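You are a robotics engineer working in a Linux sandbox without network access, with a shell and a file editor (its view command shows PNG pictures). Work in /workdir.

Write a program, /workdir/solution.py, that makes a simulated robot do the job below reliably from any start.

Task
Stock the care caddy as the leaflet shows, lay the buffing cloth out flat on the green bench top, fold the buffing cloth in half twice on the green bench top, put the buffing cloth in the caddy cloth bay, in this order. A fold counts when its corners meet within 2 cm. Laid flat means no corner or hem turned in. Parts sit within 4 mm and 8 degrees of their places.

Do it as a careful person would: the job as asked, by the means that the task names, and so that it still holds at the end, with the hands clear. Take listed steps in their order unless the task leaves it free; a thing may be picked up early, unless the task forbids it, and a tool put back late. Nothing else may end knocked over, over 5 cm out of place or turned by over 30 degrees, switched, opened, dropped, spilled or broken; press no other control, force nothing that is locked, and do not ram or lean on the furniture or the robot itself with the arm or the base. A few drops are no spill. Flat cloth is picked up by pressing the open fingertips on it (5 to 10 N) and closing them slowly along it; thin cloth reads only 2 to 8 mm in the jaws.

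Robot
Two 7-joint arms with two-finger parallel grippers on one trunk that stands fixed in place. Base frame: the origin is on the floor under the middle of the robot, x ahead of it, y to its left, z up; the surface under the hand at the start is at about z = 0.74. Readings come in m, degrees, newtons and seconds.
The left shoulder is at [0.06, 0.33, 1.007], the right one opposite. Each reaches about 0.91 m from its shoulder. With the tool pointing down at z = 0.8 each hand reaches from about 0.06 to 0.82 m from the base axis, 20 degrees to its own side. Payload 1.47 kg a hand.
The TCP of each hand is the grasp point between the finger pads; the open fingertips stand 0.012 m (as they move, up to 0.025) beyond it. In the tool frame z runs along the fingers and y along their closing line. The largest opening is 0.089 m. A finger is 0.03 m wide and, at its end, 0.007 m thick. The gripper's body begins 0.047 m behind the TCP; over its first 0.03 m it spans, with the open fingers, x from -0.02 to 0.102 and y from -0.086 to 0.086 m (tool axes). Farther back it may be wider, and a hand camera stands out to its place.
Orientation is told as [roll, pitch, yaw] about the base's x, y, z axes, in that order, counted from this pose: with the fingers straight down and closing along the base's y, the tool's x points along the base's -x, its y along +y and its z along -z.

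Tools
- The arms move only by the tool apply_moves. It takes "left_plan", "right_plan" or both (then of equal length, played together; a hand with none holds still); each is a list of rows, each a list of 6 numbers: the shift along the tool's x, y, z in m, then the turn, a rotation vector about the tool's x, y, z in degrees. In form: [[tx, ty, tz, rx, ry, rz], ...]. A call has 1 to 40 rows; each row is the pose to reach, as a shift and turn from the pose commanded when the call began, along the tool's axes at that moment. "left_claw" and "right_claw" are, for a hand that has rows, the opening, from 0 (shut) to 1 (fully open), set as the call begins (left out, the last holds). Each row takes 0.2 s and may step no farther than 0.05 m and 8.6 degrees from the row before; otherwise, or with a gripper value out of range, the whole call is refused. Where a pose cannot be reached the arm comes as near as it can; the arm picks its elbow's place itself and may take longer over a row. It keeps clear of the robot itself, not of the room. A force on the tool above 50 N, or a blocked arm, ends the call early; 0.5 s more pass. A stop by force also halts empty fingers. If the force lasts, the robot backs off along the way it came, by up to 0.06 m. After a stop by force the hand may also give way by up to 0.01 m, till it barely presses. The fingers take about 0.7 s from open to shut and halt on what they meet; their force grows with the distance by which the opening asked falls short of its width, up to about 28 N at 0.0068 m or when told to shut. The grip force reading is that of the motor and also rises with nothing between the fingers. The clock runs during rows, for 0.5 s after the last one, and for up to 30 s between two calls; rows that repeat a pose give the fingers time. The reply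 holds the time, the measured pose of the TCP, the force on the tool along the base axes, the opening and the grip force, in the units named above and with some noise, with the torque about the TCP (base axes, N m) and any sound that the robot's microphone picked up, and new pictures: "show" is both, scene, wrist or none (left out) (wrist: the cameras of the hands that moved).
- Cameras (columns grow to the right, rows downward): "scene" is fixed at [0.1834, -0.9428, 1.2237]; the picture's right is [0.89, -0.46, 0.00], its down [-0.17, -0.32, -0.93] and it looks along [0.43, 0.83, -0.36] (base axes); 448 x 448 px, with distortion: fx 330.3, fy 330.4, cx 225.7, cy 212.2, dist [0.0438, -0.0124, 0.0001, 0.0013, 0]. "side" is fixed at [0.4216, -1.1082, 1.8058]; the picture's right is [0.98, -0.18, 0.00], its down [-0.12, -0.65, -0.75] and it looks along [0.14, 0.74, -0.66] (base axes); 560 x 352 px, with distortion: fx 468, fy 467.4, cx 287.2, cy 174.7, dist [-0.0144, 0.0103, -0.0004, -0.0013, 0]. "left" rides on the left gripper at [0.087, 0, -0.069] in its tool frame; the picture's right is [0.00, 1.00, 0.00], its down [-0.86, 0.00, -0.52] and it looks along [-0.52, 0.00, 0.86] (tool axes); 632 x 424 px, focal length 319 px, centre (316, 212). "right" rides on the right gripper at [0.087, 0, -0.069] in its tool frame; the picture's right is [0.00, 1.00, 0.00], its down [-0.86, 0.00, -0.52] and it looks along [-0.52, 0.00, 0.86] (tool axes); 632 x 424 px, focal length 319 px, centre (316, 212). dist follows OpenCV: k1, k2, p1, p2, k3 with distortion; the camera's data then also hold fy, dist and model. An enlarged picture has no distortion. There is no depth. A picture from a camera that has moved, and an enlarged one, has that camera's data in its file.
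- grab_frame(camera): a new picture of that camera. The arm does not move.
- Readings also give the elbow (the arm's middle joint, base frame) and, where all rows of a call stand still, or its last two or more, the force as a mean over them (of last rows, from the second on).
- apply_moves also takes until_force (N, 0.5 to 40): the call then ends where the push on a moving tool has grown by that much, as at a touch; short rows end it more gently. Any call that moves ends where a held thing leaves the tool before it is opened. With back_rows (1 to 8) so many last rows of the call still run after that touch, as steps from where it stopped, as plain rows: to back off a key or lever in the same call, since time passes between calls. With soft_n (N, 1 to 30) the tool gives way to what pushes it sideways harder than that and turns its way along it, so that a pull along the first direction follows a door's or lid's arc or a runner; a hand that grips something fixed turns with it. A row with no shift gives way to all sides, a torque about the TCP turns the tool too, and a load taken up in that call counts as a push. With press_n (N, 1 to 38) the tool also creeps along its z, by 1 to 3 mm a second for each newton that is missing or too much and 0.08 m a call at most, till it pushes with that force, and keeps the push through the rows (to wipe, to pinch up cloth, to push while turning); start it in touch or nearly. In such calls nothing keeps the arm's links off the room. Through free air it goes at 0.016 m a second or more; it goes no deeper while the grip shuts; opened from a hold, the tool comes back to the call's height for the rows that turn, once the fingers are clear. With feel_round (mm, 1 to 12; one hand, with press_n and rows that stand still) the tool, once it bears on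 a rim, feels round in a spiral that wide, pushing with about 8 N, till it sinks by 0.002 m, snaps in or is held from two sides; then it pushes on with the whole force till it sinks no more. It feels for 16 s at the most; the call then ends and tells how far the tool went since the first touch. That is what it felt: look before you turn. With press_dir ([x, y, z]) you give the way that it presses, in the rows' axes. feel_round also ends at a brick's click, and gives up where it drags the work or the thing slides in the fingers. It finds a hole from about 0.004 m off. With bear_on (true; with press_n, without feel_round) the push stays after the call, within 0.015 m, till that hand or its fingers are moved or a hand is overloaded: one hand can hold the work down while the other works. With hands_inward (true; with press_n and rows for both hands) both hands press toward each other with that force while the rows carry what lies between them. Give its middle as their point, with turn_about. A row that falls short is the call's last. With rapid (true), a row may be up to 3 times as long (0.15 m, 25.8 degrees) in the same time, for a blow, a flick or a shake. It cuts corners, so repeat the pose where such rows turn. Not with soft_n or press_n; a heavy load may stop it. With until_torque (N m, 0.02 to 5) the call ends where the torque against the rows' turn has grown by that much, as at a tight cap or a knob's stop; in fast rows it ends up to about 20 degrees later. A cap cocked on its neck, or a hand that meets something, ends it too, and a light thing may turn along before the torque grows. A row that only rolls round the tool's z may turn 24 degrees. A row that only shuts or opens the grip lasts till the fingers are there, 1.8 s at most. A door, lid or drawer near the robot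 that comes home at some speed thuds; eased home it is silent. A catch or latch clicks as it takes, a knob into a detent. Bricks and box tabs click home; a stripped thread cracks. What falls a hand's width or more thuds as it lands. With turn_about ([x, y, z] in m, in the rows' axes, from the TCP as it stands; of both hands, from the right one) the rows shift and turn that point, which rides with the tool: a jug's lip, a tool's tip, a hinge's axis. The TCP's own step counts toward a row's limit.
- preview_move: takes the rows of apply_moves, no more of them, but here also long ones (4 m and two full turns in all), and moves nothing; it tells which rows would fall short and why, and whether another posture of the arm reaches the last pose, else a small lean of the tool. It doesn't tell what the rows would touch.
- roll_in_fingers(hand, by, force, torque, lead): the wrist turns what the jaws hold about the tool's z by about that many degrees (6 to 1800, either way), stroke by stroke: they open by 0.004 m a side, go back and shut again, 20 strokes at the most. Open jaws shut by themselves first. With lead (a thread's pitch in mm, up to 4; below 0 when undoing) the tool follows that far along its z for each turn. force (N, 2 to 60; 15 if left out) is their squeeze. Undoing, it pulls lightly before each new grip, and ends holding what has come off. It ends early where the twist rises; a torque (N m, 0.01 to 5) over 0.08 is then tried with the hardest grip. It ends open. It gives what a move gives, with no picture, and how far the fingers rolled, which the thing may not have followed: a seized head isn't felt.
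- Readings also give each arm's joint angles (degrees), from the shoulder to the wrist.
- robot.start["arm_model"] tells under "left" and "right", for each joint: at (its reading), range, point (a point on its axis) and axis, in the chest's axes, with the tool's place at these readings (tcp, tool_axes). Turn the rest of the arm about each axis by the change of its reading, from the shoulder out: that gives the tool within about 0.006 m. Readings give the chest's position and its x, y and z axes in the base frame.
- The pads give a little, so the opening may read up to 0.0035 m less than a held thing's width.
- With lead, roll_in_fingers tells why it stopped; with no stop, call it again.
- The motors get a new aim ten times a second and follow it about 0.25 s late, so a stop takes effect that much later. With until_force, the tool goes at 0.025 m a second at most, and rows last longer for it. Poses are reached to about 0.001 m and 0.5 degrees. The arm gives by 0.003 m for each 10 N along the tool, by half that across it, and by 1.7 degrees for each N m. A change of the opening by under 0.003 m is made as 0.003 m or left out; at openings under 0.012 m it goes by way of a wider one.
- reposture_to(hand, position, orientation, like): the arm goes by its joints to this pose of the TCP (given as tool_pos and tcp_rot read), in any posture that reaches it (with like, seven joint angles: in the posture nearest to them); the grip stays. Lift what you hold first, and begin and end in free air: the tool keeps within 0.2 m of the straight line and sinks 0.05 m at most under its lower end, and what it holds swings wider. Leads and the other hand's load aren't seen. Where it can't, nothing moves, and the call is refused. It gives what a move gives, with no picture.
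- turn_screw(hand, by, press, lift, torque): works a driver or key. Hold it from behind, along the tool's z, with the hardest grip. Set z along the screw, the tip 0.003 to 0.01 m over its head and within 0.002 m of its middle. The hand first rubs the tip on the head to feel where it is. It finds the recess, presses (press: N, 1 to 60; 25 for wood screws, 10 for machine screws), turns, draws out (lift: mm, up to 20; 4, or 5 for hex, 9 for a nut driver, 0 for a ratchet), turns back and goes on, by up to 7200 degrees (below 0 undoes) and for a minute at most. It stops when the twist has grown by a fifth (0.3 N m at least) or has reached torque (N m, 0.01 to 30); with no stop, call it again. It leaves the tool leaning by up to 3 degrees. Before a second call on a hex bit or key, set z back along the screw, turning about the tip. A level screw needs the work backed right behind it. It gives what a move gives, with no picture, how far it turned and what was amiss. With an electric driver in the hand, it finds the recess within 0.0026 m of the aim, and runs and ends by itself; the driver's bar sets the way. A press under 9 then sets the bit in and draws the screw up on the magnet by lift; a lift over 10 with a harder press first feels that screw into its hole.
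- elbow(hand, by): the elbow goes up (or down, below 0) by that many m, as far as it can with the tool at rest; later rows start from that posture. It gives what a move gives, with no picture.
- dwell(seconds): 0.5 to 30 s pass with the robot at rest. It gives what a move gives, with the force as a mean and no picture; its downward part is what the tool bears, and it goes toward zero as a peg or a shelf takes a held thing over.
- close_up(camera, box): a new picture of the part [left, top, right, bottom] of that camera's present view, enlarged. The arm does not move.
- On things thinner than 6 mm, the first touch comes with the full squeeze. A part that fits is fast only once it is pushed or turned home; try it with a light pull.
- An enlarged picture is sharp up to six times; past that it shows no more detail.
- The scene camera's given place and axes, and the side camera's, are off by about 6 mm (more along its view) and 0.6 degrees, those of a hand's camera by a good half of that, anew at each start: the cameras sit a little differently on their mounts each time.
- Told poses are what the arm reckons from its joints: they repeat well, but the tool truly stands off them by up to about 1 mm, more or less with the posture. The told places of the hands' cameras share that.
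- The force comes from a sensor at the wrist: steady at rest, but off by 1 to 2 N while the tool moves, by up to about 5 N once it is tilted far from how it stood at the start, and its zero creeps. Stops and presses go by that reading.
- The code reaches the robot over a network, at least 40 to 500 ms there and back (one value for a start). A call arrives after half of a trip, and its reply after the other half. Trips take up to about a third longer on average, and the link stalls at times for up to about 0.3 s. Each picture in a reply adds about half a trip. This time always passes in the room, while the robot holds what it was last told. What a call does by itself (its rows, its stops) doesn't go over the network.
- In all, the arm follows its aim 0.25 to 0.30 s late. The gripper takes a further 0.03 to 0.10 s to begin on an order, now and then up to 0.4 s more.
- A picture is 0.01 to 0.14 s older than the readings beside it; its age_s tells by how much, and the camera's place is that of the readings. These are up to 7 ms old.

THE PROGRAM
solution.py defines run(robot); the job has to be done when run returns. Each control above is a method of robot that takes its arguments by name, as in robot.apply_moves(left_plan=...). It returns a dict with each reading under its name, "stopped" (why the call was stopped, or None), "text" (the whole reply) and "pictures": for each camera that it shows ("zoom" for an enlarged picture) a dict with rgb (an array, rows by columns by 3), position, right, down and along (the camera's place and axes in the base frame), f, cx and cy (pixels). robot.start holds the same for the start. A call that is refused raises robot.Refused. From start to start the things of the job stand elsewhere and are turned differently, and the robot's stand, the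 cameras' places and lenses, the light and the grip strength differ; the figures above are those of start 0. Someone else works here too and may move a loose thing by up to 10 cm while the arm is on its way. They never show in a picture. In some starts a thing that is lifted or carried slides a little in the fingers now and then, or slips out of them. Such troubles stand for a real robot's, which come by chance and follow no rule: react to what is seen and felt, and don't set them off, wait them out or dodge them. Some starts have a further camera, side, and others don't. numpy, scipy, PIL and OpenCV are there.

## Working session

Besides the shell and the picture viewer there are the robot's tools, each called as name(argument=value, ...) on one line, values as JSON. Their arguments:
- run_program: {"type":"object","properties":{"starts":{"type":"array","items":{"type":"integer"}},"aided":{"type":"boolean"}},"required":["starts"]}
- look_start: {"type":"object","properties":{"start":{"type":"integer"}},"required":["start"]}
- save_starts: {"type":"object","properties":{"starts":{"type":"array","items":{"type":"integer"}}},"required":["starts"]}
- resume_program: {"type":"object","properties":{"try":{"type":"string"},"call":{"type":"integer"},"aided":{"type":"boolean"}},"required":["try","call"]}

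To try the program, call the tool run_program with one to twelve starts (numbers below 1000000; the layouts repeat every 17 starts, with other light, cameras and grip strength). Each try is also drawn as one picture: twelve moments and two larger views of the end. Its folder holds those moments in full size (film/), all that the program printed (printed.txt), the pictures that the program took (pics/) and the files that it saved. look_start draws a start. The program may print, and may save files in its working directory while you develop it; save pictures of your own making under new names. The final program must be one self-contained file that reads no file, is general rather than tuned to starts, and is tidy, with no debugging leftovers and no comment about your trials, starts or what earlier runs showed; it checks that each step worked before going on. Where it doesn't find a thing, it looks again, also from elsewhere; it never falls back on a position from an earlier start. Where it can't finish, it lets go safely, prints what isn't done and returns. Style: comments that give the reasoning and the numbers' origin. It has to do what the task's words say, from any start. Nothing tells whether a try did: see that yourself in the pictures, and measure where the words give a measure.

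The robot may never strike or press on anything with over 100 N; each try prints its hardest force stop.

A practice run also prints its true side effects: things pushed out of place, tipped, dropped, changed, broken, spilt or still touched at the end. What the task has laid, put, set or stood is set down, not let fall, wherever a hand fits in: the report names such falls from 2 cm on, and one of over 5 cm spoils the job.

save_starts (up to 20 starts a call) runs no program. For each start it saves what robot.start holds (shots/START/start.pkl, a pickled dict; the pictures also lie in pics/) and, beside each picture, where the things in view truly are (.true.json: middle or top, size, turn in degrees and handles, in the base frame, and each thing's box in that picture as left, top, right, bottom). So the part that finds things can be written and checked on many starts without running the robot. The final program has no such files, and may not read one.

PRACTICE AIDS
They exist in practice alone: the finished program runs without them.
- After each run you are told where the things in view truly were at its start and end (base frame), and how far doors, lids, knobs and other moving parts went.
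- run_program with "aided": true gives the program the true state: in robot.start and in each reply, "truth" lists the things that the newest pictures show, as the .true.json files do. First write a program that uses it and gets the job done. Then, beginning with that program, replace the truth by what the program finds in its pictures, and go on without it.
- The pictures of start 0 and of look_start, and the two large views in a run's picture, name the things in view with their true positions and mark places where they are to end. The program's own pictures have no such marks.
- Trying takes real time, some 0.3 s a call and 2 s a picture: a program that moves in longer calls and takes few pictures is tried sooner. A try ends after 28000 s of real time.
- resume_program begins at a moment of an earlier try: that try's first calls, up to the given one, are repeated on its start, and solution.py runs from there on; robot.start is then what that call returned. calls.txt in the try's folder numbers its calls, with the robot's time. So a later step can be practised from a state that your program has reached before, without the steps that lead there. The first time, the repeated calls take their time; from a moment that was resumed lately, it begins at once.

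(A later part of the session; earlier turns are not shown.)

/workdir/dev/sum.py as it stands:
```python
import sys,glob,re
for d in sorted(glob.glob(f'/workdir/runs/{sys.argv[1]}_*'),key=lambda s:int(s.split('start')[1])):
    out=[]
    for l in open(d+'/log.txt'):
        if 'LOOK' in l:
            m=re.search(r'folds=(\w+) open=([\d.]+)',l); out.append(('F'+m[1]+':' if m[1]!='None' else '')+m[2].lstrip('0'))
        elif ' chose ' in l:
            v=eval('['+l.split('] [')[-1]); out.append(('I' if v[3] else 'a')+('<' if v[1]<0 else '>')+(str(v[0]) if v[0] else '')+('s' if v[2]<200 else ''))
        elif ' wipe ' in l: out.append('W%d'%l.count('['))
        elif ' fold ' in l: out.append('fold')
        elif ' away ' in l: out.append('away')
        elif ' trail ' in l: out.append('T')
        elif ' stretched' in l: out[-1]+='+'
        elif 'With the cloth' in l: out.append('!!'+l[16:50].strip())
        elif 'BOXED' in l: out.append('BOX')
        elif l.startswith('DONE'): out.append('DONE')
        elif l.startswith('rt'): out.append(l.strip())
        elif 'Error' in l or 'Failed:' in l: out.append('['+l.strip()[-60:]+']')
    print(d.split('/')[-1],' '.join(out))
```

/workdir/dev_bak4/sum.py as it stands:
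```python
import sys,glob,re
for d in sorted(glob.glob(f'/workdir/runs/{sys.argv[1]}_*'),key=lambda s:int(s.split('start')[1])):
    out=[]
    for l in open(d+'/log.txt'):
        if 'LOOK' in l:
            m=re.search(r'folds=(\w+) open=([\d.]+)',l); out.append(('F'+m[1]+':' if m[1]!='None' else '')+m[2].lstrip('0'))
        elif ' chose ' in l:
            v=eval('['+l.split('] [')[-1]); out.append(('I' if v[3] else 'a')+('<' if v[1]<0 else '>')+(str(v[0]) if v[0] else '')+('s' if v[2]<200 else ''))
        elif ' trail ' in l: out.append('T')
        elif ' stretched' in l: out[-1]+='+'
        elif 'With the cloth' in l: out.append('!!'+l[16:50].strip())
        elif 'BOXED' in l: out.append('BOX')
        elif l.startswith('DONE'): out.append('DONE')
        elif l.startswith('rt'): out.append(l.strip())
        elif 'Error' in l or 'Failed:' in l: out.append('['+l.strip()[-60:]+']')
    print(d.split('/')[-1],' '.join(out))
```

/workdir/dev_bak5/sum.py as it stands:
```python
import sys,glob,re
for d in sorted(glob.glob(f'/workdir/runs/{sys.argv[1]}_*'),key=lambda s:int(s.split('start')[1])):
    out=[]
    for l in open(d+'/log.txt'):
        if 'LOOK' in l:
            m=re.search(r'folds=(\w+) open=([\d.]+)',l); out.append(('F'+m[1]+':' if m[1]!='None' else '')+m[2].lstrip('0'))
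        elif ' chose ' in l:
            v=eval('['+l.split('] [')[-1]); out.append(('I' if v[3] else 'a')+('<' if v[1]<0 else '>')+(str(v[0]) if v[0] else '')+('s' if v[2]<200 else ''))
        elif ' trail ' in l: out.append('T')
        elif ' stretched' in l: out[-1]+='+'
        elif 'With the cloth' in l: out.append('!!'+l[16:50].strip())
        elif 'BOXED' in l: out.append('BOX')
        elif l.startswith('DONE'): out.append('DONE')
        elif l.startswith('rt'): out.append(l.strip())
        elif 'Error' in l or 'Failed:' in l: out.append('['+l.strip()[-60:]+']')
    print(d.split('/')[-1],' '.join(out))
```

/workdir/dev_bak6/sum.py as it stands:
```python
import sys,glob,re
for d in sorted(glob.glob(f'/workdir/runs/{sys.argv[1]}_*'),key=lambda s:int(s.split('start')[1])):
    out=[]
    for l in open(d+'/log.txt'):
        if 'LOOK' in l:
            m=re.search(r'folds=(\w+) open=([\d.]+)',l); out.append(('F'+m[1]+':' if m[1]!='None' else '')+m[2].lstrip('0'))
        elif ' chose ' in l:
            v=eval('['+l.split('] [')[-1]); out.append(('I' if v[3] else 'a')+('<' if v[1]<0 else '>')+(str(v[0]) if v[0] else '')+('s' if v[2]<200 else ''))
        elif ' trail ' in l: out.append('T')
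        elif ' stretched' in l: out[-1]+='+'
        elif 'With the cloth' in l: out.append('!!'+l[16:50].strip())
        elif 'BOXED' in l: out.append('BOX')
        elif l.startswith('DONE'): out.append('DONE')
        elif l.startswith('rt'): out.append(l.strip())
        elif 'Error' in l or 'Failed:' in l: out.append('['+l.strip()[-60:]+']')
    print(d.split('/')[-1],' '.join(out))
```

run_program(starts=[0,1,2,3,4,5,6,7,10,12,13,15], aided=true)

```text
start 0: the program ran to its end; ended at 1216 s after 558 calls; force stops 0; side effects: none; picture: runs/048_start0/film.png
truly, at the start (base frame, m): guitar polish bottle middle [0.393, -0.368, 0.796], turned -91.0 degrees; lemon oil bottle middle [0.301, -0.284, 0.789], turned 161.0 degrees; fret paste tin middle [0.343, -0.108, 0.753], turned 46.0 degrees; string cleaner stick middle [0.376, -0.269, 0.78], turned 45.0 degrees; fret eraser middle [0.445, 0.059, 0.754], turned -123.0 degrees; dusting brush middle [0.466, -0.008, 0.79], turned -83.0 degrees; buffing cloth middle [0.529, 0.203, 0.759], its own corners [[0.486, 0.209, 0.741], [0.553, 0.142, 0.741], [0.571, 0.149, 0.801], [0.549, 0.329, 0.742]], 25% lying open; green bench top top [0.678, 0.035, 0.74], turned 90.0 degrees; caddy cloth bay top [0.532, -0.136, 0.746], turned 90.0 degrees; care caddy middle [0.532, -0.202, 0.757], turned -90.0 degrees
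truly, at the end (base frame, m): guitar polish bottle middle [0.598, -0.33, 0.804], turned -91.0 degrees; lemon oil bottle middle [0.598, -0.262, 0.797], turned -160.0 degrees; fret paste tin middle [0.531, -0.332, 0.775], turned -136.0 degrees; string cleaner stick middle [0.535, -0.263, 0.788], turned 126.0 degrees; fret eraser middle [0.467, -0.327, 0.774], turned -90.0 degrees; dusting brush middle [0.471, -0.26, 0.798], turned -44.0 degrees; buffing cloth middle [0.515, 0.129, 0.753], its own corners [[0.51, 0.022, 0.755], [0.488, 0.287, 0.748], [0.534, 0.053, 0.743], [0.506, 0.095, 0.741]], 31% lying open; green bench top top [0.678, 0.035, 0.74], turned 90.0 degrees; caddy cloth bay top [0.532, -0.136, 0.746], turned 90.0 degrees; care caddy middle [0.532, -0.202, 0.757], turned -90.0 degrees

start 1: the program ran to its end; ended at 1095 s after 509 calls; force stops 0; side effects: none; picture: runs/048_start1/film.png
truly, at the start (base frame, m): guitar polish bottle middle [0.472, -0.277, 0.796], turned -102.0 degrees; lemon oil bottle middle [0.44, -0.167, 0.789], turned 165.0 degrees; fret paste tin middle [0.452, 0.079, 0.753], turned -10.0 degrees; string cleaner stick middle [0.455, -0.377, 0.78], turned -75.0 degrees; fret eraser middle [0.649, 0.032, 0.754], turned 3.0 degrees; dusting brush middle [0.504, -0.018, 0.79], turned -80.0 degrees; buffing cloth middle [0.573, 0.195, 0.76], its own corners [[0.522, 0.193, 0.741], [0.558, 0.101, 0.741], [0.502, 0.182, 0.759], [0.661, 0.281, 0.741]], 21% lying open; green bench top top [0.777, 0.035, 0.74], turned 90.0 degrees; caddy cloth bay top [0.632, -0.136, 0.746], turned 90.0 degrees; care caddy middle [0.632, -0.202, 0.757], turned -90.0 degrees
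truly, at the end (base frame, m): guitar polish bottle middle [0.698, -0.33, 0.804], turned -102.0 degrees; lemon oil bottle middle [0.697, -0.262, 0.797], turned -135.0 degrees; fret paste tin middle [0.631, -0.33, 0.775], turned 70.0 degrees; string cleaner stick middle [0.636, -0.261, 0.788], turned -65.0 degrees; fret eraser middle [0.566, -0.327, 0.774], turned 90.0 degrees; dusting brush middle [0.573, -0.26, 0.798], turned -120.0 degrees; buffing cloth middle [0.579, 0.158, 0.743], its own corners [[0.686, 0.012, 0.743], [0.692, 0.271, 0.741], [0.436, 0.303, 0.741], [0.441, 0.013, 0.756]], 88% lying open; green bench top top [0.777, 0.035, 0.74], turned 90.0 degrees; caddy cloth bay top [0.632, -0.136, 0.746], turned 90.0 degrees; care caddy middle [0.632, -0.202, 0.757], turned -90.0 degrees

start 2: the program ran to its end; ended at 992 s after 524 calls; force stops 0; side effects: none; picture: runs/048_start2/film.png
truly, at the start (base frame, m): guitar polish bottle middle [0.354, -0.129, 0.796], turned 0.0 degrees; lemon oil bottle middle [0.486, 0.029, 0.789], turned -49.0 degrees; fret paste tin middle [0.429, -0.204, 0.753], turned -172.0 degrees; string cleaner stick middle [0.405, -0.314, 0.78], turned -56.0 degrees; fret eraser middle [0.359, 0.0, 0.754], turned -66.0 degrees; dusting brush middle [0.546, 0.051, 0.79], turned -124.0 degrees; buffing cloth middle [0.515, 0.221, 0.758], its own corners [[0.478, 0.229, 0.741], [0.504, 0.122, 0.741], [0.451, 0.195, 0.745], [0.596, 0.329, 0.741]], 23% lying open; green bench top top [0.727, 0.035, 0.74], turned 90.0 degrees; caddy cloth bay top [0.582, -0.136, 0.746], turned 90.0 degrees; care caddy middle [0.582, -0.202, 0.757], turned -90.0 degrees
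truly, at the end (base frame, m): guitar polish bottle middle [0.648, -0.329, 0.804], turned 0.0 degrees; lemon oil bottle middle [0.648, -0.261, 0.797], turned 10.0 degrees; fret paste tin middle [0.581, -0.33, 0.775], turned -13.0 degrees; string cleaner stick middle [0.586, -0.261, 0.788], turned 34.0 degrees; fret eraser middle [0.516, -0.329, 0.774], turned -90.0 degrees; dusting brush middle [0.523, -0.26, 0.798], turned -84.0 degrees; buffing cloth middle [0.496, 0.164, 0.742], its own corners [[0.639, 0.012, 0.741], [0.348, 0.022, 0.747], [0.353, 0.311, 0.741], [0.633, 0.293, 0.767]], 99% lying open; green bench top top [0.727, 0.035, 0.74], turned 90.0 degrees; caddy cloth bay top [0.582, -0.136, 0.746], turned 90.0 degrees; care caddy middle [0.582, -0.202, 0.757], turned -90.0 degrees

start 3: the program ran to its end; ended at 1140 s after 543 calls; force stops 0; side effects: none; picture: runs/048_start3/film.png
truly, at the start (base frame, m): guitar polish bottle middle [0.301, -0.248, 0.796], turned -48.0 degrees; lemon oil bottle middle [0.368, -0.177, 0.789], turned 104.0 degrees; fret paste tin middle [0.392, 0.165, 0.753], turned 108.0 degrees; string cleaner stick middle [0.344, -0.328, 0.78], turned 72.0 degrees; fret eraser middle [0.383, -0.397, 0.754], turned -46.0 degrees; dusting brush middle [0.424, 0.021, 0.79], turned -87.0 degrees; buffing cloth middle [0.555, 0.188, 0.762], its own corners [[0.511, 0.191, 0.741], [0.57, 0.113, 0.741], [0.512, 0.174, 0.767], [0.63, 0.291, 0.741]], 23% lying open; green bench top top [0.677, 0.035, 0.74], turned 90.0 degrees; caddy cloth bay top [0.532, -0.136, 0.746], turned 90.0 degrees; care caddy middle [0.532, -0.202, 0.757], turned -90.0 degrees
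truly, at the end (base frame, m): guitar polish bottle middle [0.598, -0.33, 0.804], turned -48.0 degrees; lemon oil bottle middle [0.598, -0.263, 0.797], turned 164.0 degrees; fret paste tin middle [0.533, -0.331, 0.775], turned -92.0 degrees; string cleaner stick middle [0.537, -0.262, 0.788], turned -19.0 degrees; fret eraser middle [0.467, -0.327, 0.774], turned -90.0 degrees; dusting brush middle [0.472, -0.261, 0.798], turned -46.0 degrees; buffing cloth middle [0.613, 0.137, 0.754], its own corners [[0.593, 0.02, 0.741], [0.587, 0.041, 0.758], [0.615, 0.162, 0.783], [0.613, 0.149, 0.759]], 21% lying open; green bench top top [0.677, 0.035, 0.74], turned 90.0 degrees; caddy cloth bay top [0.532, -0.136, 0.746], turned 90.0 degrees; care caddy middle [0.532, -0.202, 0.757], turned -90.0 degrees

start 4: the program ran to its end; ended at 1125 s after 555 calls; force stops 0; side effects: none; picture: runs/048_start4/film.png
truly, at the start (base frame, m): guitar polish bottle middle [0.384, -0.277, 0.796], turned -124.0 degrees; lemon oil bottle middle [0.405, 0.113, 0.789], turned 51.0 degrees; fret paste tin middle [0.38, -0.13, 0.753], turned 21.0 degrees; string cleaner stick middle [0.313, -0.243, 0.78], turned 66.0 degrees; fret eraser middle [0.343, -0.404, 0.754], turned 131.0 degrees; dusting brush middle [0.406, 0.041, 0.79], turned -118.0 degrees; buffing cloth middle [0.571, 0.201, 0.761], its own corners [[0.522, 0.175, 0.741], [0.596, 0.086, 0.741], [0.515, 0.154, 0.75], [0.576, 0.353, 0.741]], 25% lying open; green bench top top [0.677, 0.035, 0.74], turned 90.0 degrees; caddy cloth bay top [0.532, -0.136, 0.746], turned 90.0 degrees; care caddy middle [0.532, -0.202, 0.757], turned -90.0 degrees
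truly, at the end (base frame, m): guitar polish bottle middle [0.599, -0.33, 0.804], turned -124.0 degrees; lemon oil bottle middle [0.599, -0.262, 0.797], turned 10.0 degrees; fret paste tin middle [0.532, -0.33, 0.775], turned -43.0 degrees; string cleaner stick middle [0.536, -0.261, 0.788], turned 147.0 degrees; fret eraser middle [0.466, -0.329, 0.774], turned 90.0 degrees; dusting brush middle [0.473, -0.261, 0.798], turned -159.0 degrees; buffing cloth middle [0.425, 0.195, 0.748], its own corners [[0.424, 0.009, 0.747], [0.51, 0.197, 0.742], [0.323, 0.335, 0.743], [0.497, 0.216, 0.743]], 49% lying open; green bench top top [0.677, 0.035, 0.74], turned 90.0 degrees; caddy cloth bay top [0.532, -0.136, 0.746], turned 90.0 degrees; care caddy middle [0.532, -0.202, 0.757], turned -90.0 degrees

start 5: the program ran to its end; ended at 1076 s after 586 calls; force stops 0; side effects: none; picture: runs/048_start5/film.png
truly, at the start (base frame, m): guitar polish bottle middle [0.313, -0.271, 0.796], turned -43.0 degrees; lemon oil bottle middle [0.381, -0.307, 0.789], turned 110.0 degrees; fret paste tin middle [0.362, -0.105, 0.753], turned -145.0 degrees; string cleaner stick middle [0.324, -0.195, 0.78], turned -144.0 degrees; fret eraser middle [0.461, 0.058, 0.754], turned -138.0 degrees; dusting brush middle [0.373, -0.033, 0.79], turned -64.0 degrees; buffing cloth middle [0.484, 0.199, 0.76], its own corners [[0.437, 0.175, 0.741], [0.488, 0.11, 0.741], [0.421, 0.15, 0.763], [0.538, 0.288, 0.744]], 21% lying open; green bench top top [0.677, 0.085, 0.74], turned 90.0 degrees; caddy cloth bay top [0.532, -0.086, 0.746], turned 90.0 degrees; care caddy middle [0.532, -0.152, 0.757], turned -90.0 degrees; care kit leaflet middle [0.835, -0.106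, 0.873], turned -90.0 degrees
truly, at the end (base frame, m): guitar polish bottle middle [0.599, -0.28, 0.804], turned -39.0 degrees; lemon oil bottle middle [0.598, -0.212, 0.797], turned 179.0 degrees; fret paste tin middle [0.531, -0.28, 0.775], turned -55.0 degrees; string cleaner stick middle [0.535, -0.212, 0.788], turned -144.0 degrees; fret eraser middle [0.465, -0.277, 0.774], turned -90.0 degrees; dusting brush middle [0.473, -0.209, 0.798], turned -104.0 degrees; buffing cloth middle [0.601, 0.243, 0.743], its own corners [[0.765, 0.351, 0.741], [0.659, 0.1, 0.741], [0.437, 0.121, 0.741], [0.482, 0.403, 0.741]], 89% lying open; green bench top top [0.677, 0.085, 0.74], turned 90.0 degrees; caddy cloth bay top [0.532, -0.086, 0.746], turned 90.0 degrees; care caddy middle [0.532, -0.152, 0.757], turned -90.0 degrees
solution.py:2441: RuntimeWarning: invalid value encountered in arccos
  if tag not in ('carried','open','op','up'): print(f"#{s.rig.n} t={r['clock']:.0f} {tag}",*[f"{h[0]}{f(s.fingertip(h))} yaw{bearing(-s.rig.pose(h)[1][:,0])%360:.0f} ln{np.degrees(np.arccos(-s.rig.pose(h)[1][2,2])):.0f} sw{np.degrees(Chain.swivel(s.rig.chain[h].forward(s.rig.joints()[h])[2])):.0f} F{r[h+'_wrist_force']} w{r[h+'_gripper_width']*1e3:.1f}" for h in hands],*[f(x) for x in a])

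start 6: the program ran to its end; ended at 1090 s after 564 calls; force stops 0; side effects: none; picture: runs/048_start6/film.png
truly, at the start (base frame, m): guitar polish bottle middle [0.486, -0.211, 0.796], turned 155.0 degrees; lemon oil bottle middle [0.388, -0.197, 0.789], turned -110.0 degrees; fret paste tin middle [0.47, 0.036, 0.753], turned -4.0 degrees; string cleaner stick middle [0.407, -0.281, 0.78], turned -27.0 degrees; fret eraser middle [0.487, -0.328, 0.754], turned -35.0 degrees; dusting brush middle [0.525, -0.002, 0.79], turned -73.0 degrees; buffing cloth middle [0.646, 0.211, 0.762], its own corners [[0.598, 0.225, 0.741], [0.647, 0.131, 0.741], [0.604, 0.218, 0.754], [0.716, 0.342, 0.741]], 21% lying open; green bench top top [0.777, 0.035, 0.74], turned 90.0 degrees; caddy cloth bay top [0.632, -0.136, 0.746], turned 90.0 degrees; care caddy middle [0.632, -0.202, 0.757], turned -90.0 degrees
truly, at the end (base frame, m): guitar polish bottle middle [0.699, -0.329, 0.804], turned 156.0 degrees; lemon oil bottle middle [0.698, -0.262, 0.797], turned -50.0 degrees; fret paste tin middle [0.632, -0.33, 0.775], turned 37.0 degrees; string cleaner stick middle [0.635, -0.263, 0.788], turned -26.0 degrees; fret eraser middle [0.567, -0.329, 0.774], turned -89.0 degrees; dusting brush middle [0.572, -0.261, 0.798], turned -73.0 degrees; buffing cloth middle [0.614, 0.183, 0.742], its own corners [[0.739, 0.018, 0.741], [0.733, 0.288, 0.755], [0.495, 0.345, 0.741], [0.449, 0.055, 0.75]], 95% lying open; green bench top top [0.777, 0.035, 0.74], turned 90.0 degrees; caddy cloth bay top [0.63, -0.137, 0.746], turned 91.0 degrees; care caddy middle [0.631, -0.203, 0.757], turned -89.0 degrees

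start 7: the program ran to its end; ended at 1188 s after 561 calls; force stops 0; side effects: none; picture: runs/048_start7/film.png
truly, at the start (base frame, m): guitar polish bottle middle [0.365, -0.163, 0.796], turned -120.0 degrees; lemon oil bottle middle [0.333, -0.273, 0.789], turned 77.0 degrees; fret paste tin middle [0.32, 0.146, 0.753], turned -50.0 degrees; string cleaner stick middle [0.285, -0.28, 0.78], turned -107.0 degrees; fret eraser middle [0.343, -0.029, 0.754], turned 161.0 degrees; dusting brush middle [0.341, 0.026, 0.79], turned -79.0 degrees; buffing cloth middle [0.458, 0.246, 0.763], its own corners [[0.408, 0.25, 0.741], [0.428, 0.142, 0.741], [0.392, 0.236, 0.796], [0.547, 0.356, 0.741]], 23% lying open; green bench top top [0.677, 0.135, 0.74], turned 90.0 degrees; caddy cloth bay top [0.532, -0.036, 0.746], turned 90.0 degrees; care caddy middle [0.532, -0.102, 0.757], turned -90.0 degrees; care kit leaflet middle [0.841, -0.05, 0.873], turned -89.0 degrees
truly, at the end (base frame, m): guitar polish bottle middle [0.599, -0.23, 0.804], turned -120.0 degrees; lemon oil bottle middle [0.599, -0.161, 0.797], turned 137.0 degrees; fret paste tin middle [0.531, -0.229, 0.775], turned 31.0 degrees; string cleaner stick middle [0.535, -0.162, 0.788], turned 173.0 degrees; fret eraser middle [0.467, -0.228, 0.774], turned 90.0 degrees; dusting brush middle [0.473, -0.159, 0.798], turned -79.0 degrees; buffing cloth middle [0.602, 0.248, 0.75], its own corners [[0.543, 0.432, 0.75], [0.529, 0.19, 0.741], [0.608, 0.082, 0.742], [0.603, 0.306, 0.741]], 33% lying open; green bench top top [0.677, 0.135, 0.74], turned 90.0 degrees; caddy cloth bay top [0.532, -0.036, 0.746], turned 90.0 degrees; care caddy middle [0.532, -0.102, 0.757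], turned -90.0 degrees; preamp valve middle [0.631, -0.56, 0.786], turned -90.0 degrees; power valve middle [0.695, -0.56, 0.801], turned -90.0 degrees

start 10: the program ran to its end; ended at 1056 s after 545 calls; force stops 0; side effects: none; picture: runs/048_start10/film.png
truly, at the start (base frame, m): guitar polish bottle middle [0.478, -0.105, 0.796], turned 101.0 degrees; lemon oil bottle middle [0.519, -0.294, 0.789], turned -167.0 degrees; fret paste tin middle [0.491, 0.04, 0.753], turned 52.0 degrees; string cleaner stick middle [0.526, -0.358, 0.78], turned -166.0 degrees; fret eraser middle [0.538, -0.179, 0.754], turned 72.0 degrees; dusting brush middle [0.545, -0.052, 0.79], turned -72.0 degrees; buffing cloth middle [0.668, 0.249, 0.762], its own corners [[0.618, 0.238, 0.741], [0.677, 0.16, 0.741], [0.611, 0.212, 0.769], [0.735, 0.334, 0.743]], 19% lying open; green bench top top [0.827, 0.035, 0.74], turned 90.0 degrees; caddy cloth bay top [0.682, -0.136, 0.746], turned 90.0 degrees; care caddy middle [0.682, -0.202, 0.757], turned -90.0 degrees
truly, at the end (base frame, m): guitar polish bottle middle [0.749, -0.33, 0.804], turned 102.0 degrees; lemon oil bottle middle [0.748, -0.261, 0.797], turned 153.0 degrees; fret paste tin middle [0.682, -0.329, 0.775], turned -77.0 degrees; string cleaner stick middle [0.687, -0.261, 0.788], turned -156.0 degrees; fret eraser middle [0.616, -0.328, 0.774], turned 90.0 degrees; dusting brush middle [0.622, -0.26, 0.798], turned -112.0 degrees; buffing cloth middle [0.723, 0.065, 0.746], its own corners [[0.757, -0.014, 0.744], [0.694, -0.018, 0.747], [0.842, 0.115, 0.745], [0.798, 0.0, 0.749]], 33% lying open; green bench top top [0.827, 0.035, 0.74], turned 90.0 degrees; caddy cloth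 bay top [0.682, -0.136, 0.746], turned 90.0 degrees; care caddy middle [0.682, -0.202, 0.757], turned -90.0 degrees

start 12: the program ran to its end; ended at 1129 s after 584 calls; force stops 0; side effects: none; picture: runs/048_start12/film.png
truly, at the start (base frame, m): guitar polish bottle middle [0.301, -0.18, 0.796], turned 37.0 degrees; lemon oil bottle middle [0.37, -0.057, 0.789], turned 36.0 degrees; fret paste tin middle [0.308, 0.043, 0.753], turned 35.0 degrees; string cleaner stick middle [0.31, -0.047, 0.78], turned 146.0 degrees; fret eraser middle [0.356, 0.217, 0.754], turned -167.0 degrees; dusting brush middle [0.421, 0.234, 0.79], turned -113.0 degrees; buffing cloth middle [0.554, 0.369, 0.765], its own corners [[0.506, 0.347, 0.741], [0.6, 0.295, 0.741], [0.508, 0.337, 0.797], [0.563, 0.488, 0.741]], 19% lying open; green bench top top [0.677, 0.235, 0.74], turned 90.0 degrees; caddy cloth bay top [0.532, 0.064, 0.746], turned 90.0 degrees; care caddy middle [0.532, -0.002, 0.757], turned -90.0 degrees; care kit leaflet middle [0.813, 0.095, 0.873], turned -70.0 degrees
truly, at the end (base frame, m): guitar polish bottle middle [0.599, -0.129, 0.804], turned 37.0 degrees; lemon oil bottle middle [0.598, -0.063, 0.797], turned 95.0 degrees; fret paste tin middle [0.533, -0.13, 0.775], turned 135.0 degrees; string cleaner stick middle [0.536, -0.062, 0.788], turned 146.0 degrees; fret eraser middle [0.467, -0.128, 0.774], turned 90.0 degrees; dusting brush middle [0.473, -0.06, 0.798], turned -113.0 degrees; buffing cloth middle [0.485, 0.412, 0.752], its own corners [[0.467, 0.288, 0.741], [0.542, 0.308, 0.751], [0.459, 0.525, 0.741], [0.437, 0.459, 0.751]], 34% lying open; green bench top top [0.677, 0.235, 0.74], turned 90.0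 degrees; caddy cloth bay top [0.532, 0.064, 0.746], turned 90.0 degrees; preamp valve middle [0.631, -0.46, 0.786], turned -90.0 degrees; care caddy middle [0.532, -0.002, 0.757], turned -90.0 degrees; preamp valve middle [0.631, -0.524, 0.786], turned -90.0 degrees; power valve middle [0.695, -0.46, 0.801], turned -90.0 degrees; preamp valve middle [0.695, -0.524, 0.786], turned -90.0 degrees; valve rack middle [0.695, -0.492, 0.751], turned -90.0 degrees

start 13: the program ran to its end; ended at 868 s after 520 calls; force stops 0; side effects: none; picture: runs/048_start13/film.png
truly, at the start (base frame, m): guitar polish bottle middle [0.444, -0.11, 0.796], turned -80.0 degrees; lemon oil bottle middle [0.414, -0.052, 0.789], turned 115.0 degrees; fret paste tin middle [0.417, 0.132, 0.753], turned -9.0 degrees; string cleaner stick middle [0.446, -0.185, 0.78], turned 160.0 degrees; fret eraser middle [0.496, -0.249, 0.754], turned 68.0 degrees; dusting brush middle [0.495, 0.033, 0.79], turned -62.0 degrees; buffing cloth middle [0.603, 0.281, 0.761], its own corners [[0.564, 0.252, 0.741], [0.651, 0.207, 0.741], [0.575, 0.227, 0.757], [0.639, 0.386, 0.743]], 18% lying open; green bench top top [0.777, 0.135, 0.74], turned 90.0 degrees; caddy cloth bay top [0.632, -0.036, 0.746], turned 90.0 degrees; care caddy middle [0.632, -0.102, 0.757], turned -90.0 degrees
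truly, at the end (base frame, m): guitar polish bottle middle [0.699, -0.23, 0.804], turned -81.0 degrees; lemon oil bottle middle [0.698, -0.162, 0.797], turned 65.0 degrees; fret paste tin middle [0.632, -0.228, 0.775], turned -162.0 degrees; string cleaner stick middle [0.636, -0.162, 0.788], turned 160.0 degrees; fret eraser middle [0.566, -0.228, 0.774], turned 90.0 degrees; dusting brush middle [0.572, -0.159, 0.798], turned -102.0 degrees; buffing cloth middle [0.447, 0.237, 0.744], its own corners [[0.346, 0.119, 0.739], [0.351, 0.111, 0.737], [0.412, 0.394, 0.741], [0.412, 0.383, 0.754]], 48% lying open; green bench top top [0.777, 0.135, 0.74], turned 90.0 degrees; caddy cloth bay top [0.632, -0.036, 0.746], turned 90.0 degrees; care caddy middle [0.632, -0.102, 0.757], turned -90.0 degrees

start 15: the program ran to its end; ended at 994 s after 555 calls; force stops 0; side effects: none; picture: runs/048_start15/film.png
truly, at the start (base frame, m): guitar polish bottle middle [0.327, -0.288, 0.796], turned 5.0 degrees; lemon oil bottle middle [0.269, -0.314, 0.789], turned 17.0 degrees; fret paste tin middle [0.312, -0.213, 0.753], turned -35.0 degrees; string cleaner stick middle [0.241, -0.244, 0.78], turned -46.0 degrees; fret eraser middle [0.261, -0.005, 0.754], turned 46.0 degrees; dusting brush middle [0.355, 0.096, 0.79], turned -52.0 degrees; buffing cloth middle [0.472, 0.24, 0.764], its own corners [[0.431, 0.229, 0.741], [0.485, 0.145, 0.741], [0.425, 0.237, 0.784], [0.522, 0.361, 0.741]], 19% lying open; green bench top top [0.627, 0.085, 0.74], turned 90.0 degrees; caddy cloth bay top [0.482, -0.086, 0.746], turned 90.0 degrees; care caddy middle [0.482, -0.152, 0.757], turned -90.0 degrees; care kit leaflet middle [0.746, 0.042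, 0.873], turned -85.0 degrees
truly, at the end (base frame, m): guitar polish bottle middle [0.548, -0.279, 0.804], turned 5.0 degrees; lemon oil bottle middle [0.548, -0.211, 0.797], turned 56.0 degrees; fret paste tin middle [0.483, -0.278, 0.775], turned 65.0 degrees; string cleaner stick middle [0.486, -0.211, 0.788], turned 54.0 degrees; fret eraser middle [0.416, -0.277, 0.774], turned 90.0 degrees; dusting brush middle [0.421, -0.21, 0.798], turned -12.0 degrees; buffing cloth middle [0.424, 0.24, 0.755], its own corners [[0.426, 0.179, 0.741], [0.448, 0.214, 0.741], [0.35, 0.332, 0.741], [0.344, 0.284, 0.741]], 32% lying open; green bench top top [0.627, 0.085, 0.74], turned 90.0 degrees; caddy cloth bay top [0.482, -0.086, 0.746], turned 90.0 degrees; care caddy middle [0.482, -0.152, 0.757], turned -90.0 degrees; preamp valve middle [0.581, -0.61, 0.786], turned -90.0 degrees; power valve middle [0.645, -0.61, 0.801], turned -90.0 degrees
```

```bash
cd /workdir; python3 dev/sum.py 048; cut -c1-230 runs/048_start2/log.txt | sed -n '/CLOTH/,$p'
```

```text
048_start0 .26 a>+ .23 a>45+ .36 a>+ .55 a<+ .64 a<+ .85 W2 .97 W2 .98 W1 .99 fold F1:.52 fold F1:.51 fold F2:.26 away F2:.19 T BOX BOX .22 T .29 a<+ .25 a>+ .23 T .36 a>+ .33 a<45+ .30 T [<run_path>.Failed: the cloth is not folded and in its bay] rt 1785 1216.1 []
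048_start1 .21 a>s+ .26 a<45+ .25 T .46 a>45s+ .29 a<+ .41 T .30 a<45+ BOX BOX BOX !!there is no clear way for the left BOX BOX BOX !!there is no clear way for the left BOX .62 a>+ .58 a<45+ .58 T .34 a>s+ .30 a<45+ .76 W1 .71 a<+ .81 W2 .85 W2 .88 W2+++ .88 W1 [<run_path>.Failed: the cloth is not folded and in its bay] rt 1462 1095.0 []
048_start2 .24 a> BOX BOX+ .68 a>+ .89 W2 .99 fold F1:.51 fold F2:.25 away F2:.19 T .20 T .29 T .32 a>+ .46 a<+ .28 a>+ .36 T .35 a>+ .76 W1 .87 W2 .98 W1 .98 a<+ .85 W2 .98 W2 [<run_path>.Failed: the cloth is not folded and in its bay] rt 1453 991.9 []
048_start3 .22 a>s+ .24 a>+ .25 T .27 a>+ .31 a<45+ .28 T .34 a<+ .55 a<+ .56 a>+ .71 a<+ .80 W1 .91 W2 .92 W1 .98 fold F1:.48 fold F1:.48 W1 F1:.48 fold F2:.25 away F2:.12 T .19 a>+ [<run_path>.Failed: the cloth is not folded and in its bay] rt 1662 1139.7 []
048_start4 .24 a>+ .35 a>+ .28 a<45+ .33 T .41 a<+ .53 a<+ .81 W2 .96 W2 .94 W1 .95 a>+ .86 W2 .99 fold F1:.48 W1 F1:.48 W1 F1:.50 fold F2:.26 away F2:.18 T BOX BOX .25 T .28 a<+ .42 a<+ [<run_path>.Failed: the cloth is not folded and in its bay] rt 1649 1124.7 []
048_start5 .21 a>+ .26 a>45+ .50 a<+ .50 a<+ .85 W2 .99 W2 .99 fold F1:.50 fold F2:.25 away F2:.17 T BOX BOX .20 T .23 T .24 T .38 a<+ .64 a<45+ BOX .43 a>+ .72 a>45 .72 W2++ .85 W2 .91 W1 [<run_path>.Failed: the cloth is not folded and in its bay] rt 1501 1076.0 []
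048_start6 .21 a>+ .23 a<45+ .42 a>+ .48 a>45+ .48 a>45+ .73 W1 .67 a>+ .83 W2 .88 W1 .94 W2+++ .95 W2 .97 W1 .99 W1 .98 a<45+ .32 a>+ .81 W2 BOX BOX++++ .87 W1 .86 W1 .77 a>+ .83 W2 [<run_path>.Failed: the cloth is not folded and in its bay] rt 1395 1090.0 []
048_start7 .24 a<+ .43 a<45+ .84 W2 .90 W1 .88 W1 .88 a<+ .83 W2 BOX BOX BOX .87 W2+++ .89 W1 .87 a>+ .84 W2 .98 fold F1:.49 fold F2:.25 away F2:.14 T .22 T .20 T .32 a>+ .52 a>90+ .43 a>45+ [<run_path>.Failed: the cloth is not folded and in its bay] rt 1600 1187.8 []
048_start10 .19 a>s+ .22 a<45+ .42 a>s+ .35 a>45+ .66 a>45 .68 a>45+ .43 a>45+ .34 T .32 a<45+ .43 a<45+ .75 W2 .86 W1 .90 W1++++ .90 W2 .89 a<+ .88 W2 .97 W1 .98 fold F1:.48 fold F2:.32 W1 [<run_path>.Failed: the cloth is not folded and in its bay] rt 1433 1055.7 []
048_start12 .20 T .30 a>+ .62 a<+ .59 a<+ .89 W1 .98 fold F1:.49 fold F1:.50 fold F1:.49 fold F1:.49 fold F1:.49 fold F1:.47 W1 F1:.49 W1 F1:.49 fold F2:.25 away F2:.13 T .24 T .35 a>s+ .29 a>s+ .27 T [<run_path>.Failed: the cloth is not folded and in its bay] rt 1697 1128.7 []
048_start13 .18 a>s+ .19 a<90+ BOX BOX .55 a<+ .84 W1 .89 W1 .91 W1 .99 fold F1:.50 fold F1:.50 fold F1:.49 fold F1:.48 fold F1:.48 fold F1:.48 fold F1:.47 W1 F1:.49 fold F1:.48 fold F1:.48 fold F1:.48 fold F1:.48 fold F1:.48 fold [<run_path>.Failed: the cloth is not folded and in its bay] rt 1119 868.0 []
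048_start15 .20 a>s+ .23 a>+ .26 a>+ .36 a>+ .36 a<+ .67 a>+ .53 a>+ .86 W2 1.00 W1 1.01 a>+ .77 W2 .90 W2 .91 a<+ .90 W2 1.00 fold F1:.47 fold F2:.27 away F2:.15 T .17 T .27 T [<run_path>.Failed: the cloth is not folded and in its bay] rt 1481 994.3 []
CLOTH 111
#114 t=165 LOOK folds=None open=0.24 whole=True sides [125, 80, 274, 177] stray 24 mid [514, 235] truth [[478, 229, 741], [504, 122, 741], [451, 195, 745], [596, 329, 741]] 0.23 0.792
#114 t=165 chose [596, 331, 742] [462, 145, 742] [0, 260, 3] [0, 1, 250, 0]
   WHY ['right'] [array([490., 144., 927.])] [array([ 118.,   46., -136.,  138.,   30.,   80.,  -34.]), array([   7.,   29.,   36.,  115.,  -64.,    4., -138.])] (np.float64(-0.12), np.float64(0.121))
   BOXED right
   BOXED right
   WIDE 120 right [-134.   26.  147.  124.  -14.   79.   19.] [  5. -21.   0. 124.   0.  77.   6.] [0.429, -0.2948, 1.0498]
#127 t=210 shut r[498, 157, 752] yaw55 ln40 sw-30 F[0.2, -0.1, 3.6] w10.0 l[527, 284, 745] yaw234 ln10 sw-40 F[-0.5, -0.2, 2.8] w2.9
#129 t=219 stretched l[374, 265, 1020] yaw270 ln10 sw-51 F[-0.3, -1.8, 0.3] w2.4 r[375, 40, 1018] yaw90 ln10 sw-1 F[-0.1, 1.7, 0.1] w9.2
#131 t=224 laid r[624, 41, 758] yaw90 ln10 sw8 F[0.1, 1.1, 0.0] w9.2 l[625, 262, 758] yaw270 ln10 sw-43 F[-0.5, -1.4, 0.3] w2.4
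#142 t=238 LOOK folds=None open=0.68 whole=True sides [298, 240, 285, 169] stray 30 mid [608, 146] truth [[484, 32, 741], [713, -1, 741], [653, 126, 752], [541, 321, 741]] 0.67 0.779
#142 t=238 chose [540, 322, 742] [482, 33, 742] [933, 820, 988] [0, 1, 250, 0]
#149 t=256 shut r[521, 43, 742] yaw260 ln0 sw-1 F[-0.8, -0.4, 7.0] w2.9 l[571, 301, 742] yaw256 ln0 sw-40 F[-1.9, 0.3, 7.7] w2.4
#151 t=261 stretched l[374, 301, 1015] yaw270 ln0 sw-55 F[-0.2, -1.0, 0.1] w2.4 r[374, 30, 1012] yaw270 ln0 sw0 F[-0.5, 0.9, -0.3] w2.4
#153 t=265 laid r[625, 31, 758] yaw270 ln0 sw-3 F[0.0, -0.4, -0.2] w2.4 l[625, 297, 756] yaw270 ln0 sw-43 F[-0.5, 0.2, -0.1] w2.4
#164 t=279 LOOK folds=None open=0.89 whole=True sides [265, 289, 263, 295] stray 5 mid [523, 161] truth [[635, 17, 759], [393, 9, 741], [390, 302, 741], [625, 307, 750]] 0.9 0.759
#164 t=279 wipe [599, 261, 2] [605, 55, 5]
#184 t=310 LOOK folds=None open=0.99 whole=True sides [298, 289, 291, 295] stray 6 mid [543, 162] truth [[683, 17, 743], [401, 8, 741], [395, 301, 741], [691, 308, 747]] 0.98 0.752
#184 t=310 fold [2, 2]
#195 t=329 shut r[443, 35, 742] yaw272 ln1 sw-1 F[-1.4, -0.5, 7.3] w2.4 l[440, 283, 742] yaw272 ln0 sw-23 F[-1.6, 0.9, 6.3] w2.4
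#196 t=333 laid r[643, 34, 746] yaw272 ln0 sw-1 F[0.0, 0.1, 0.1] w2.4 l[646, 289, 749] yaw272 ln0 sw-37 F[-0.5, 0.1, 0.3] w2.4
#208 t=348 LOOK folds=1 open=0.51 whole=True sides [148, 303, 148, 292] stray 6 mid [622, 164] truth [[699, 25, 743], [635, 12, 747], [633, 307, 749], [696, 310, 747]] 0.51 0.754
#209 t=352 fold [-89, 1]
#218 t=365 shut l[622, 278, 743] yaw181 ln0 sw-33 F[-0.3, 0.9, 4.6] w4.3
#219 t=369 laid l[625, 49, 751] yaw182 ln0 sw-35 F[-0.7, 1.1, 4.6] w5.3
#232 t=387 LOOK folds=2 open=0.25 whole=True sides [151, 142, 143, 158] stray 14 mid [625, 45] truth [[704, -18, 742], [640, -35, 747], [642, -17, 760], [656, 69, 778]] 0.27 0.778
#232 t=387 away [180, 0]
#241 t=406 shut r[631, 28, 746] yaw187 ln1 sw-4 F[-0.5, -0.9, 10.5] w8.9
#253 t=426 LOOK folds=2 open=0.19 whole=True sides [117, 103, 159, 139] stray 16 mid [586, -131] truth [[564, -215, 749], [543, -149, 747], [522, -150, 747], [604, -185, 763]] 0.2 0.784
#254 t=438 trail [536, -109, 746]
#259 t=454 shut l[536, -109, 754] yaw180 ln0 sw-43 F[-0.3, 0.4, 2.3] w6.0
#260 t=460 laid l[522, 291, 756] yaw180 ln0 sw-26 F[-0.4, 0.3, 2.2] w4.8
#270 t=472 LOOK folds=None open=0.20 whole=True sides [132, 102, 156, 136] stray 24 mid [571, 279] truth [[518, 212, 744], [529, 294, 741], [504, 312, 741], [522, 236, 757]] 0.21 0.785
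#271 t=506 trail [623, 312, 740]
#277 t=518 shut l[623, 311, 746] yaw180 ln0 sw-42 F[-1.1, -0.1, 4.1] w3.2
#278 t=526 laid l[521, 292, 754] yaw180 ln0 sw-34 F[-0.2, -0.1, 0.3] w3.2
#288 t=536 LOOK folds=None open=0.29 whole=True sides [167, 183, 109, 241] stray 50 mid [498, 268] truth [[575, 167, 741], [539, 170, 741], [408, 219, 741], [434, 210, 741]] 0.29 0.773
#289 t=570 trail [420, 316, 740]
#294 t=582 shut l[420, 317, 743] yaw180 ln0 sw-30 F[-0.3, 0.4, 1.6] w6.5
#295 t=590 laid l[522, 291, 755] yaw180 ln0 sw-44 F[0.0, -0.1, 0.1] w6.0
#305 t=601 LOOK folds=None open=0.32 whole=True sides [158, 213, 126, 281] stray 39 mid [549, 202] truth [[596, 69, 741], [562, 64, 747], [484, 229, 741], [472, 222, 754]] 0.33 0.772
#305 t=601 chose [469, 224, 742] [560, 64, 742] [487, 439, 0] [0, 1, 250, 0]
#312 t=616 shut r[576, 101, 746] yaw126 ln10 sw3 F[-0.3, -0.3, 3.1] w5.3 l[504, 218, 747] yaw270 ln10 sw-43 F[-0.5, 0.1, 2.7] w2.4
#314 t=623 stretched l[375, 220, 1020] yaw270 ln10 sw-52 F[-0.1, -1.0, 0.4] w2.4 r[374, 41, 1018] yaw90 ln10 sw-1 F[-0.1, 0.9, -0.4] w4.8
#316 t=627 laid r[625, 40, 758] yaw90 ln10 sw6 F[0.2, 0.7, 0.3] w4.8 l[625, 216, 758] yaw270 ln10 sw-43 F[-0.1, -0.3, 0.4] w2.4
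#327 t=642 LOOK folds=None open=0.46 whole=True sides [180, 196, 200, 266] stray 47 mid [636, 146] truth [[717, 12, 741], [696, 11, 747], [523, 111, 741], [679, 222, 762]] 0.46 0.779
#327 t=642 chose [650, 274, 742] [730, 18, 742] [38, 1, 292] [0, -1, 250, 0]
#334 t=665 shut r[687, 43, 754] yaw287 ln20 sw-11 F[-0.7, 0.1, 5.0] w5.6 l[634, 249, 743] yaw287 ln0 sw-51 F[-0.3, 0.3, 2.4] w10.3
#336 t=672 stretched l[685, 290, 1016] yaw270 ln0 sw-51 F[-0.1, -0.2, 0.2] w10.3 r[684, 43, 1023] yaw272 ln20 sw0 F[-0.3, 0.5, -0.6] w4.3
#338 t=676 laid r[435, 30, 759] yaw270 ln0 sw-2 F[-0.7, 2.3, 4.0] w4.3 l[434, 285, 756] yaw270 ln0 sw-36 F[-0.3, -3.2, 0.0] w10.3
#349 t=692 LOOK folds=None open=0.28 whole=True sides [302, 76, 263, 93] stray 26 mid [377, 147] truth [[394, -3, 744], [356, -4, 758], [450, 159, 751], [425, 269, 766]] 0.27 0.777
#349 t=692 chose [346, 299, 742] [331, 11, 742] [26, 0, 861] [0, 1, 250, 0]
#356 t=710 shut r[363, 19, 744] yaw267 ln1 sw-3 F[0.1, 0.2, 2.2] w6.7 l[382, 271, 746] yaw267 ln0 sw-32 F[-0.1, 0.3, 3.3] w10.8
#358 t=715 stretched l[375, 304, 1016] yaw270 ln0 sw-47 F[-0.1, -0.7, -0.1] w10.0 r[375, 32, 1015] yaw270 ln0 sw-0 F[-0.1, 0.4, -0.7] w6.7
#360 t=720 laid r[625, 30, 756] yaw270 ln0 sw-5 F[-0.5, 0.2, -0.2] w6.7 l[624, 300, 756] yaw270 ln0 sw-36 F[-0.2, -0.2, 0.0] w10.0
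#372 t=737 LOOK folds=None open=0.36 whole=True sides [213, 273, 90, 280] stray 32 mid [656, 169] truth [[714, 17, 752], [685, 8, 764], [562, 162, 741], [720, 254, 741]] 0.36 0.778
#373 t=741 trail [577, 183, 740]
#378 t=755 shut l[578, 183, 742] yaw180 ln0 sw-38 F[-0.5, 0.3, 2.7] w3.2
#379 t=762 laid l[522, 292, 756] yaw180 ln0 sw-31 F[-0.2, 0.1, 0.3] w3.2
#390 t=775 LOOK folds=None open=0.35 whole=True sides [242, 155, 138, 218] stray 21 mid [548, 178] truth [[593, 32, 741], [461, 89, 741], [512, 331, 748], [568, 151, 753]] 0.36 0.779
#390 t=775 chose [515, 349, 742] [459, 92, 742] [7, 0, 482] [0, 1, 250, 0]
#398 t=796 shut r[485, 124, 748] yaw78 ln20 sw-3 F[0.7, 0.0, 2.8] w10.3 l[533, 270, 746] yaw258 ln10 sw-32 F[0.1, -0.3, 2.8] w3.2
#400 t=800 stretched l[375, 199, 1019] yaw270 ln10 sw-51 F[-0.1, -0.2, -0.1] w2.9 r[376, 41, 1020] yaw90 ln10 sw-0 F[-0.1, 0.0, -0.2] w9.6
#402 t=805 laid r[626, 40, 759] yaw90 ln10 sw3 F[-0.2, -0.7, -0.1] w9.6 l[625, 195, 759] yaw270 ln10 sw-40 F[-0.2, 0.4, 0.0] w2.9
#413 t=821 LOOK folds=None open=0.76 whole=True sides [271, 262, 236, 263] stray 32 mid [528, 143] truth [[399, 33, 750], [638, 7, 767], [639, 255, 763], [437, 237, 741]] 0.76 0.772
#413 t=821 wipe [639, 104, -107]
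#428 t=840 LOOK folds=None open=0.87 whole=True sides [265, 301, 256, 286] stray 32 mid [529, 126] truth [[404, -24, 744], [659, 9, 764], [641, 255, 762], [437, 237, 741]] 0.85 0.772
#428 t=840 wipe [601, 224, 21] [599, 29, -18]
#449 t=873 LOOK folds=None open=0.98 whole=True sides [297, 301, 283, 288] stray 31 mid [548, 127] truth [[409, -27, 744], [695, -11, 750], [692, 270, 754], [437, 236, 741]] 0.96 0.754
#449 t=873 wipe [624, 22, -31]
#464 t=892 LOOK folds=None open=0.98 whole=True sides [297, 300, 283, 289] stray 30 mid [548, 127] truth [[409, -27, 744], [694, -12, 747], [692, 270, 754], [437, 236, 741]] 0.96 0.754
#464 t=892 chose [694, 275, 742] [694, -13, 742] [760, 671, 997] [0, -1, 250, 0]
#472 t=914 shut r[662, 2, 742] yaw272 ln0 sw-4 F[0.0, -1.1, 6.7] w3.6 l[664, 259, 742] yaw271 ln1 sw-42 F[0.2, 0.3, 6.7] w2.9
#474 t=919 stretched l[686, 308, 1014] yaw270 ln1 sw-42 F[-0.3, -1.3, -0.1] w2.9 r[683, 43, 1016] yaw272 ln20 sw-4 F[-0.2, 0.9, -0.7] w3.2
#476 t=924 laid r[434, 30, 756] yaw270 ln0 sw-4 F[-0.2, 6.0, 0.2] w3.2 l[435, 302, 756] yaw270 ln0 sw-19 F[0.0, -6.3, 0.1] w2.9
#487 t=938 LOOK folds=None open=0.85 whole=True sides [292, 251, 295, 251] stray 30 mid [533, 159] truth [[653, 4, 741], [428, 23, 755], [440, 309, 753], [626, 262, 754]] 0.84 0.759
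#487 t=938 wipe [464, 266, 178] [462, 53, 165]
#506 t=964 LOOK folds=None open=0.98 whole=True sides [288, 293, 296, 298] stray 30 mid [495, 165] truth [[641, 13, 741], [362, 32, 759], [349, 308, 742], [604, 268, 753]] 0.97 0.759
#506 t=964 wipe [589, 254, 44] [426, 75, -175]
Traceback (most recent call last):
  File "solution.py", line 2457, in run
    Cloth(b).stow(); print('DONE')
    ~~~~~~~~~~~~~^^
  File "solution.py", line 2344, in stow
    raise Failed("the cloth is not folded and in its bay")
<run_path>.Failed: the cloth is not folded and in its bay

rt 1453 991.9 []
```

```bash
cd /workdir && N=330 python3 dev/story.py 048/2:150:256 048/5:230:330
```

```text
24
```

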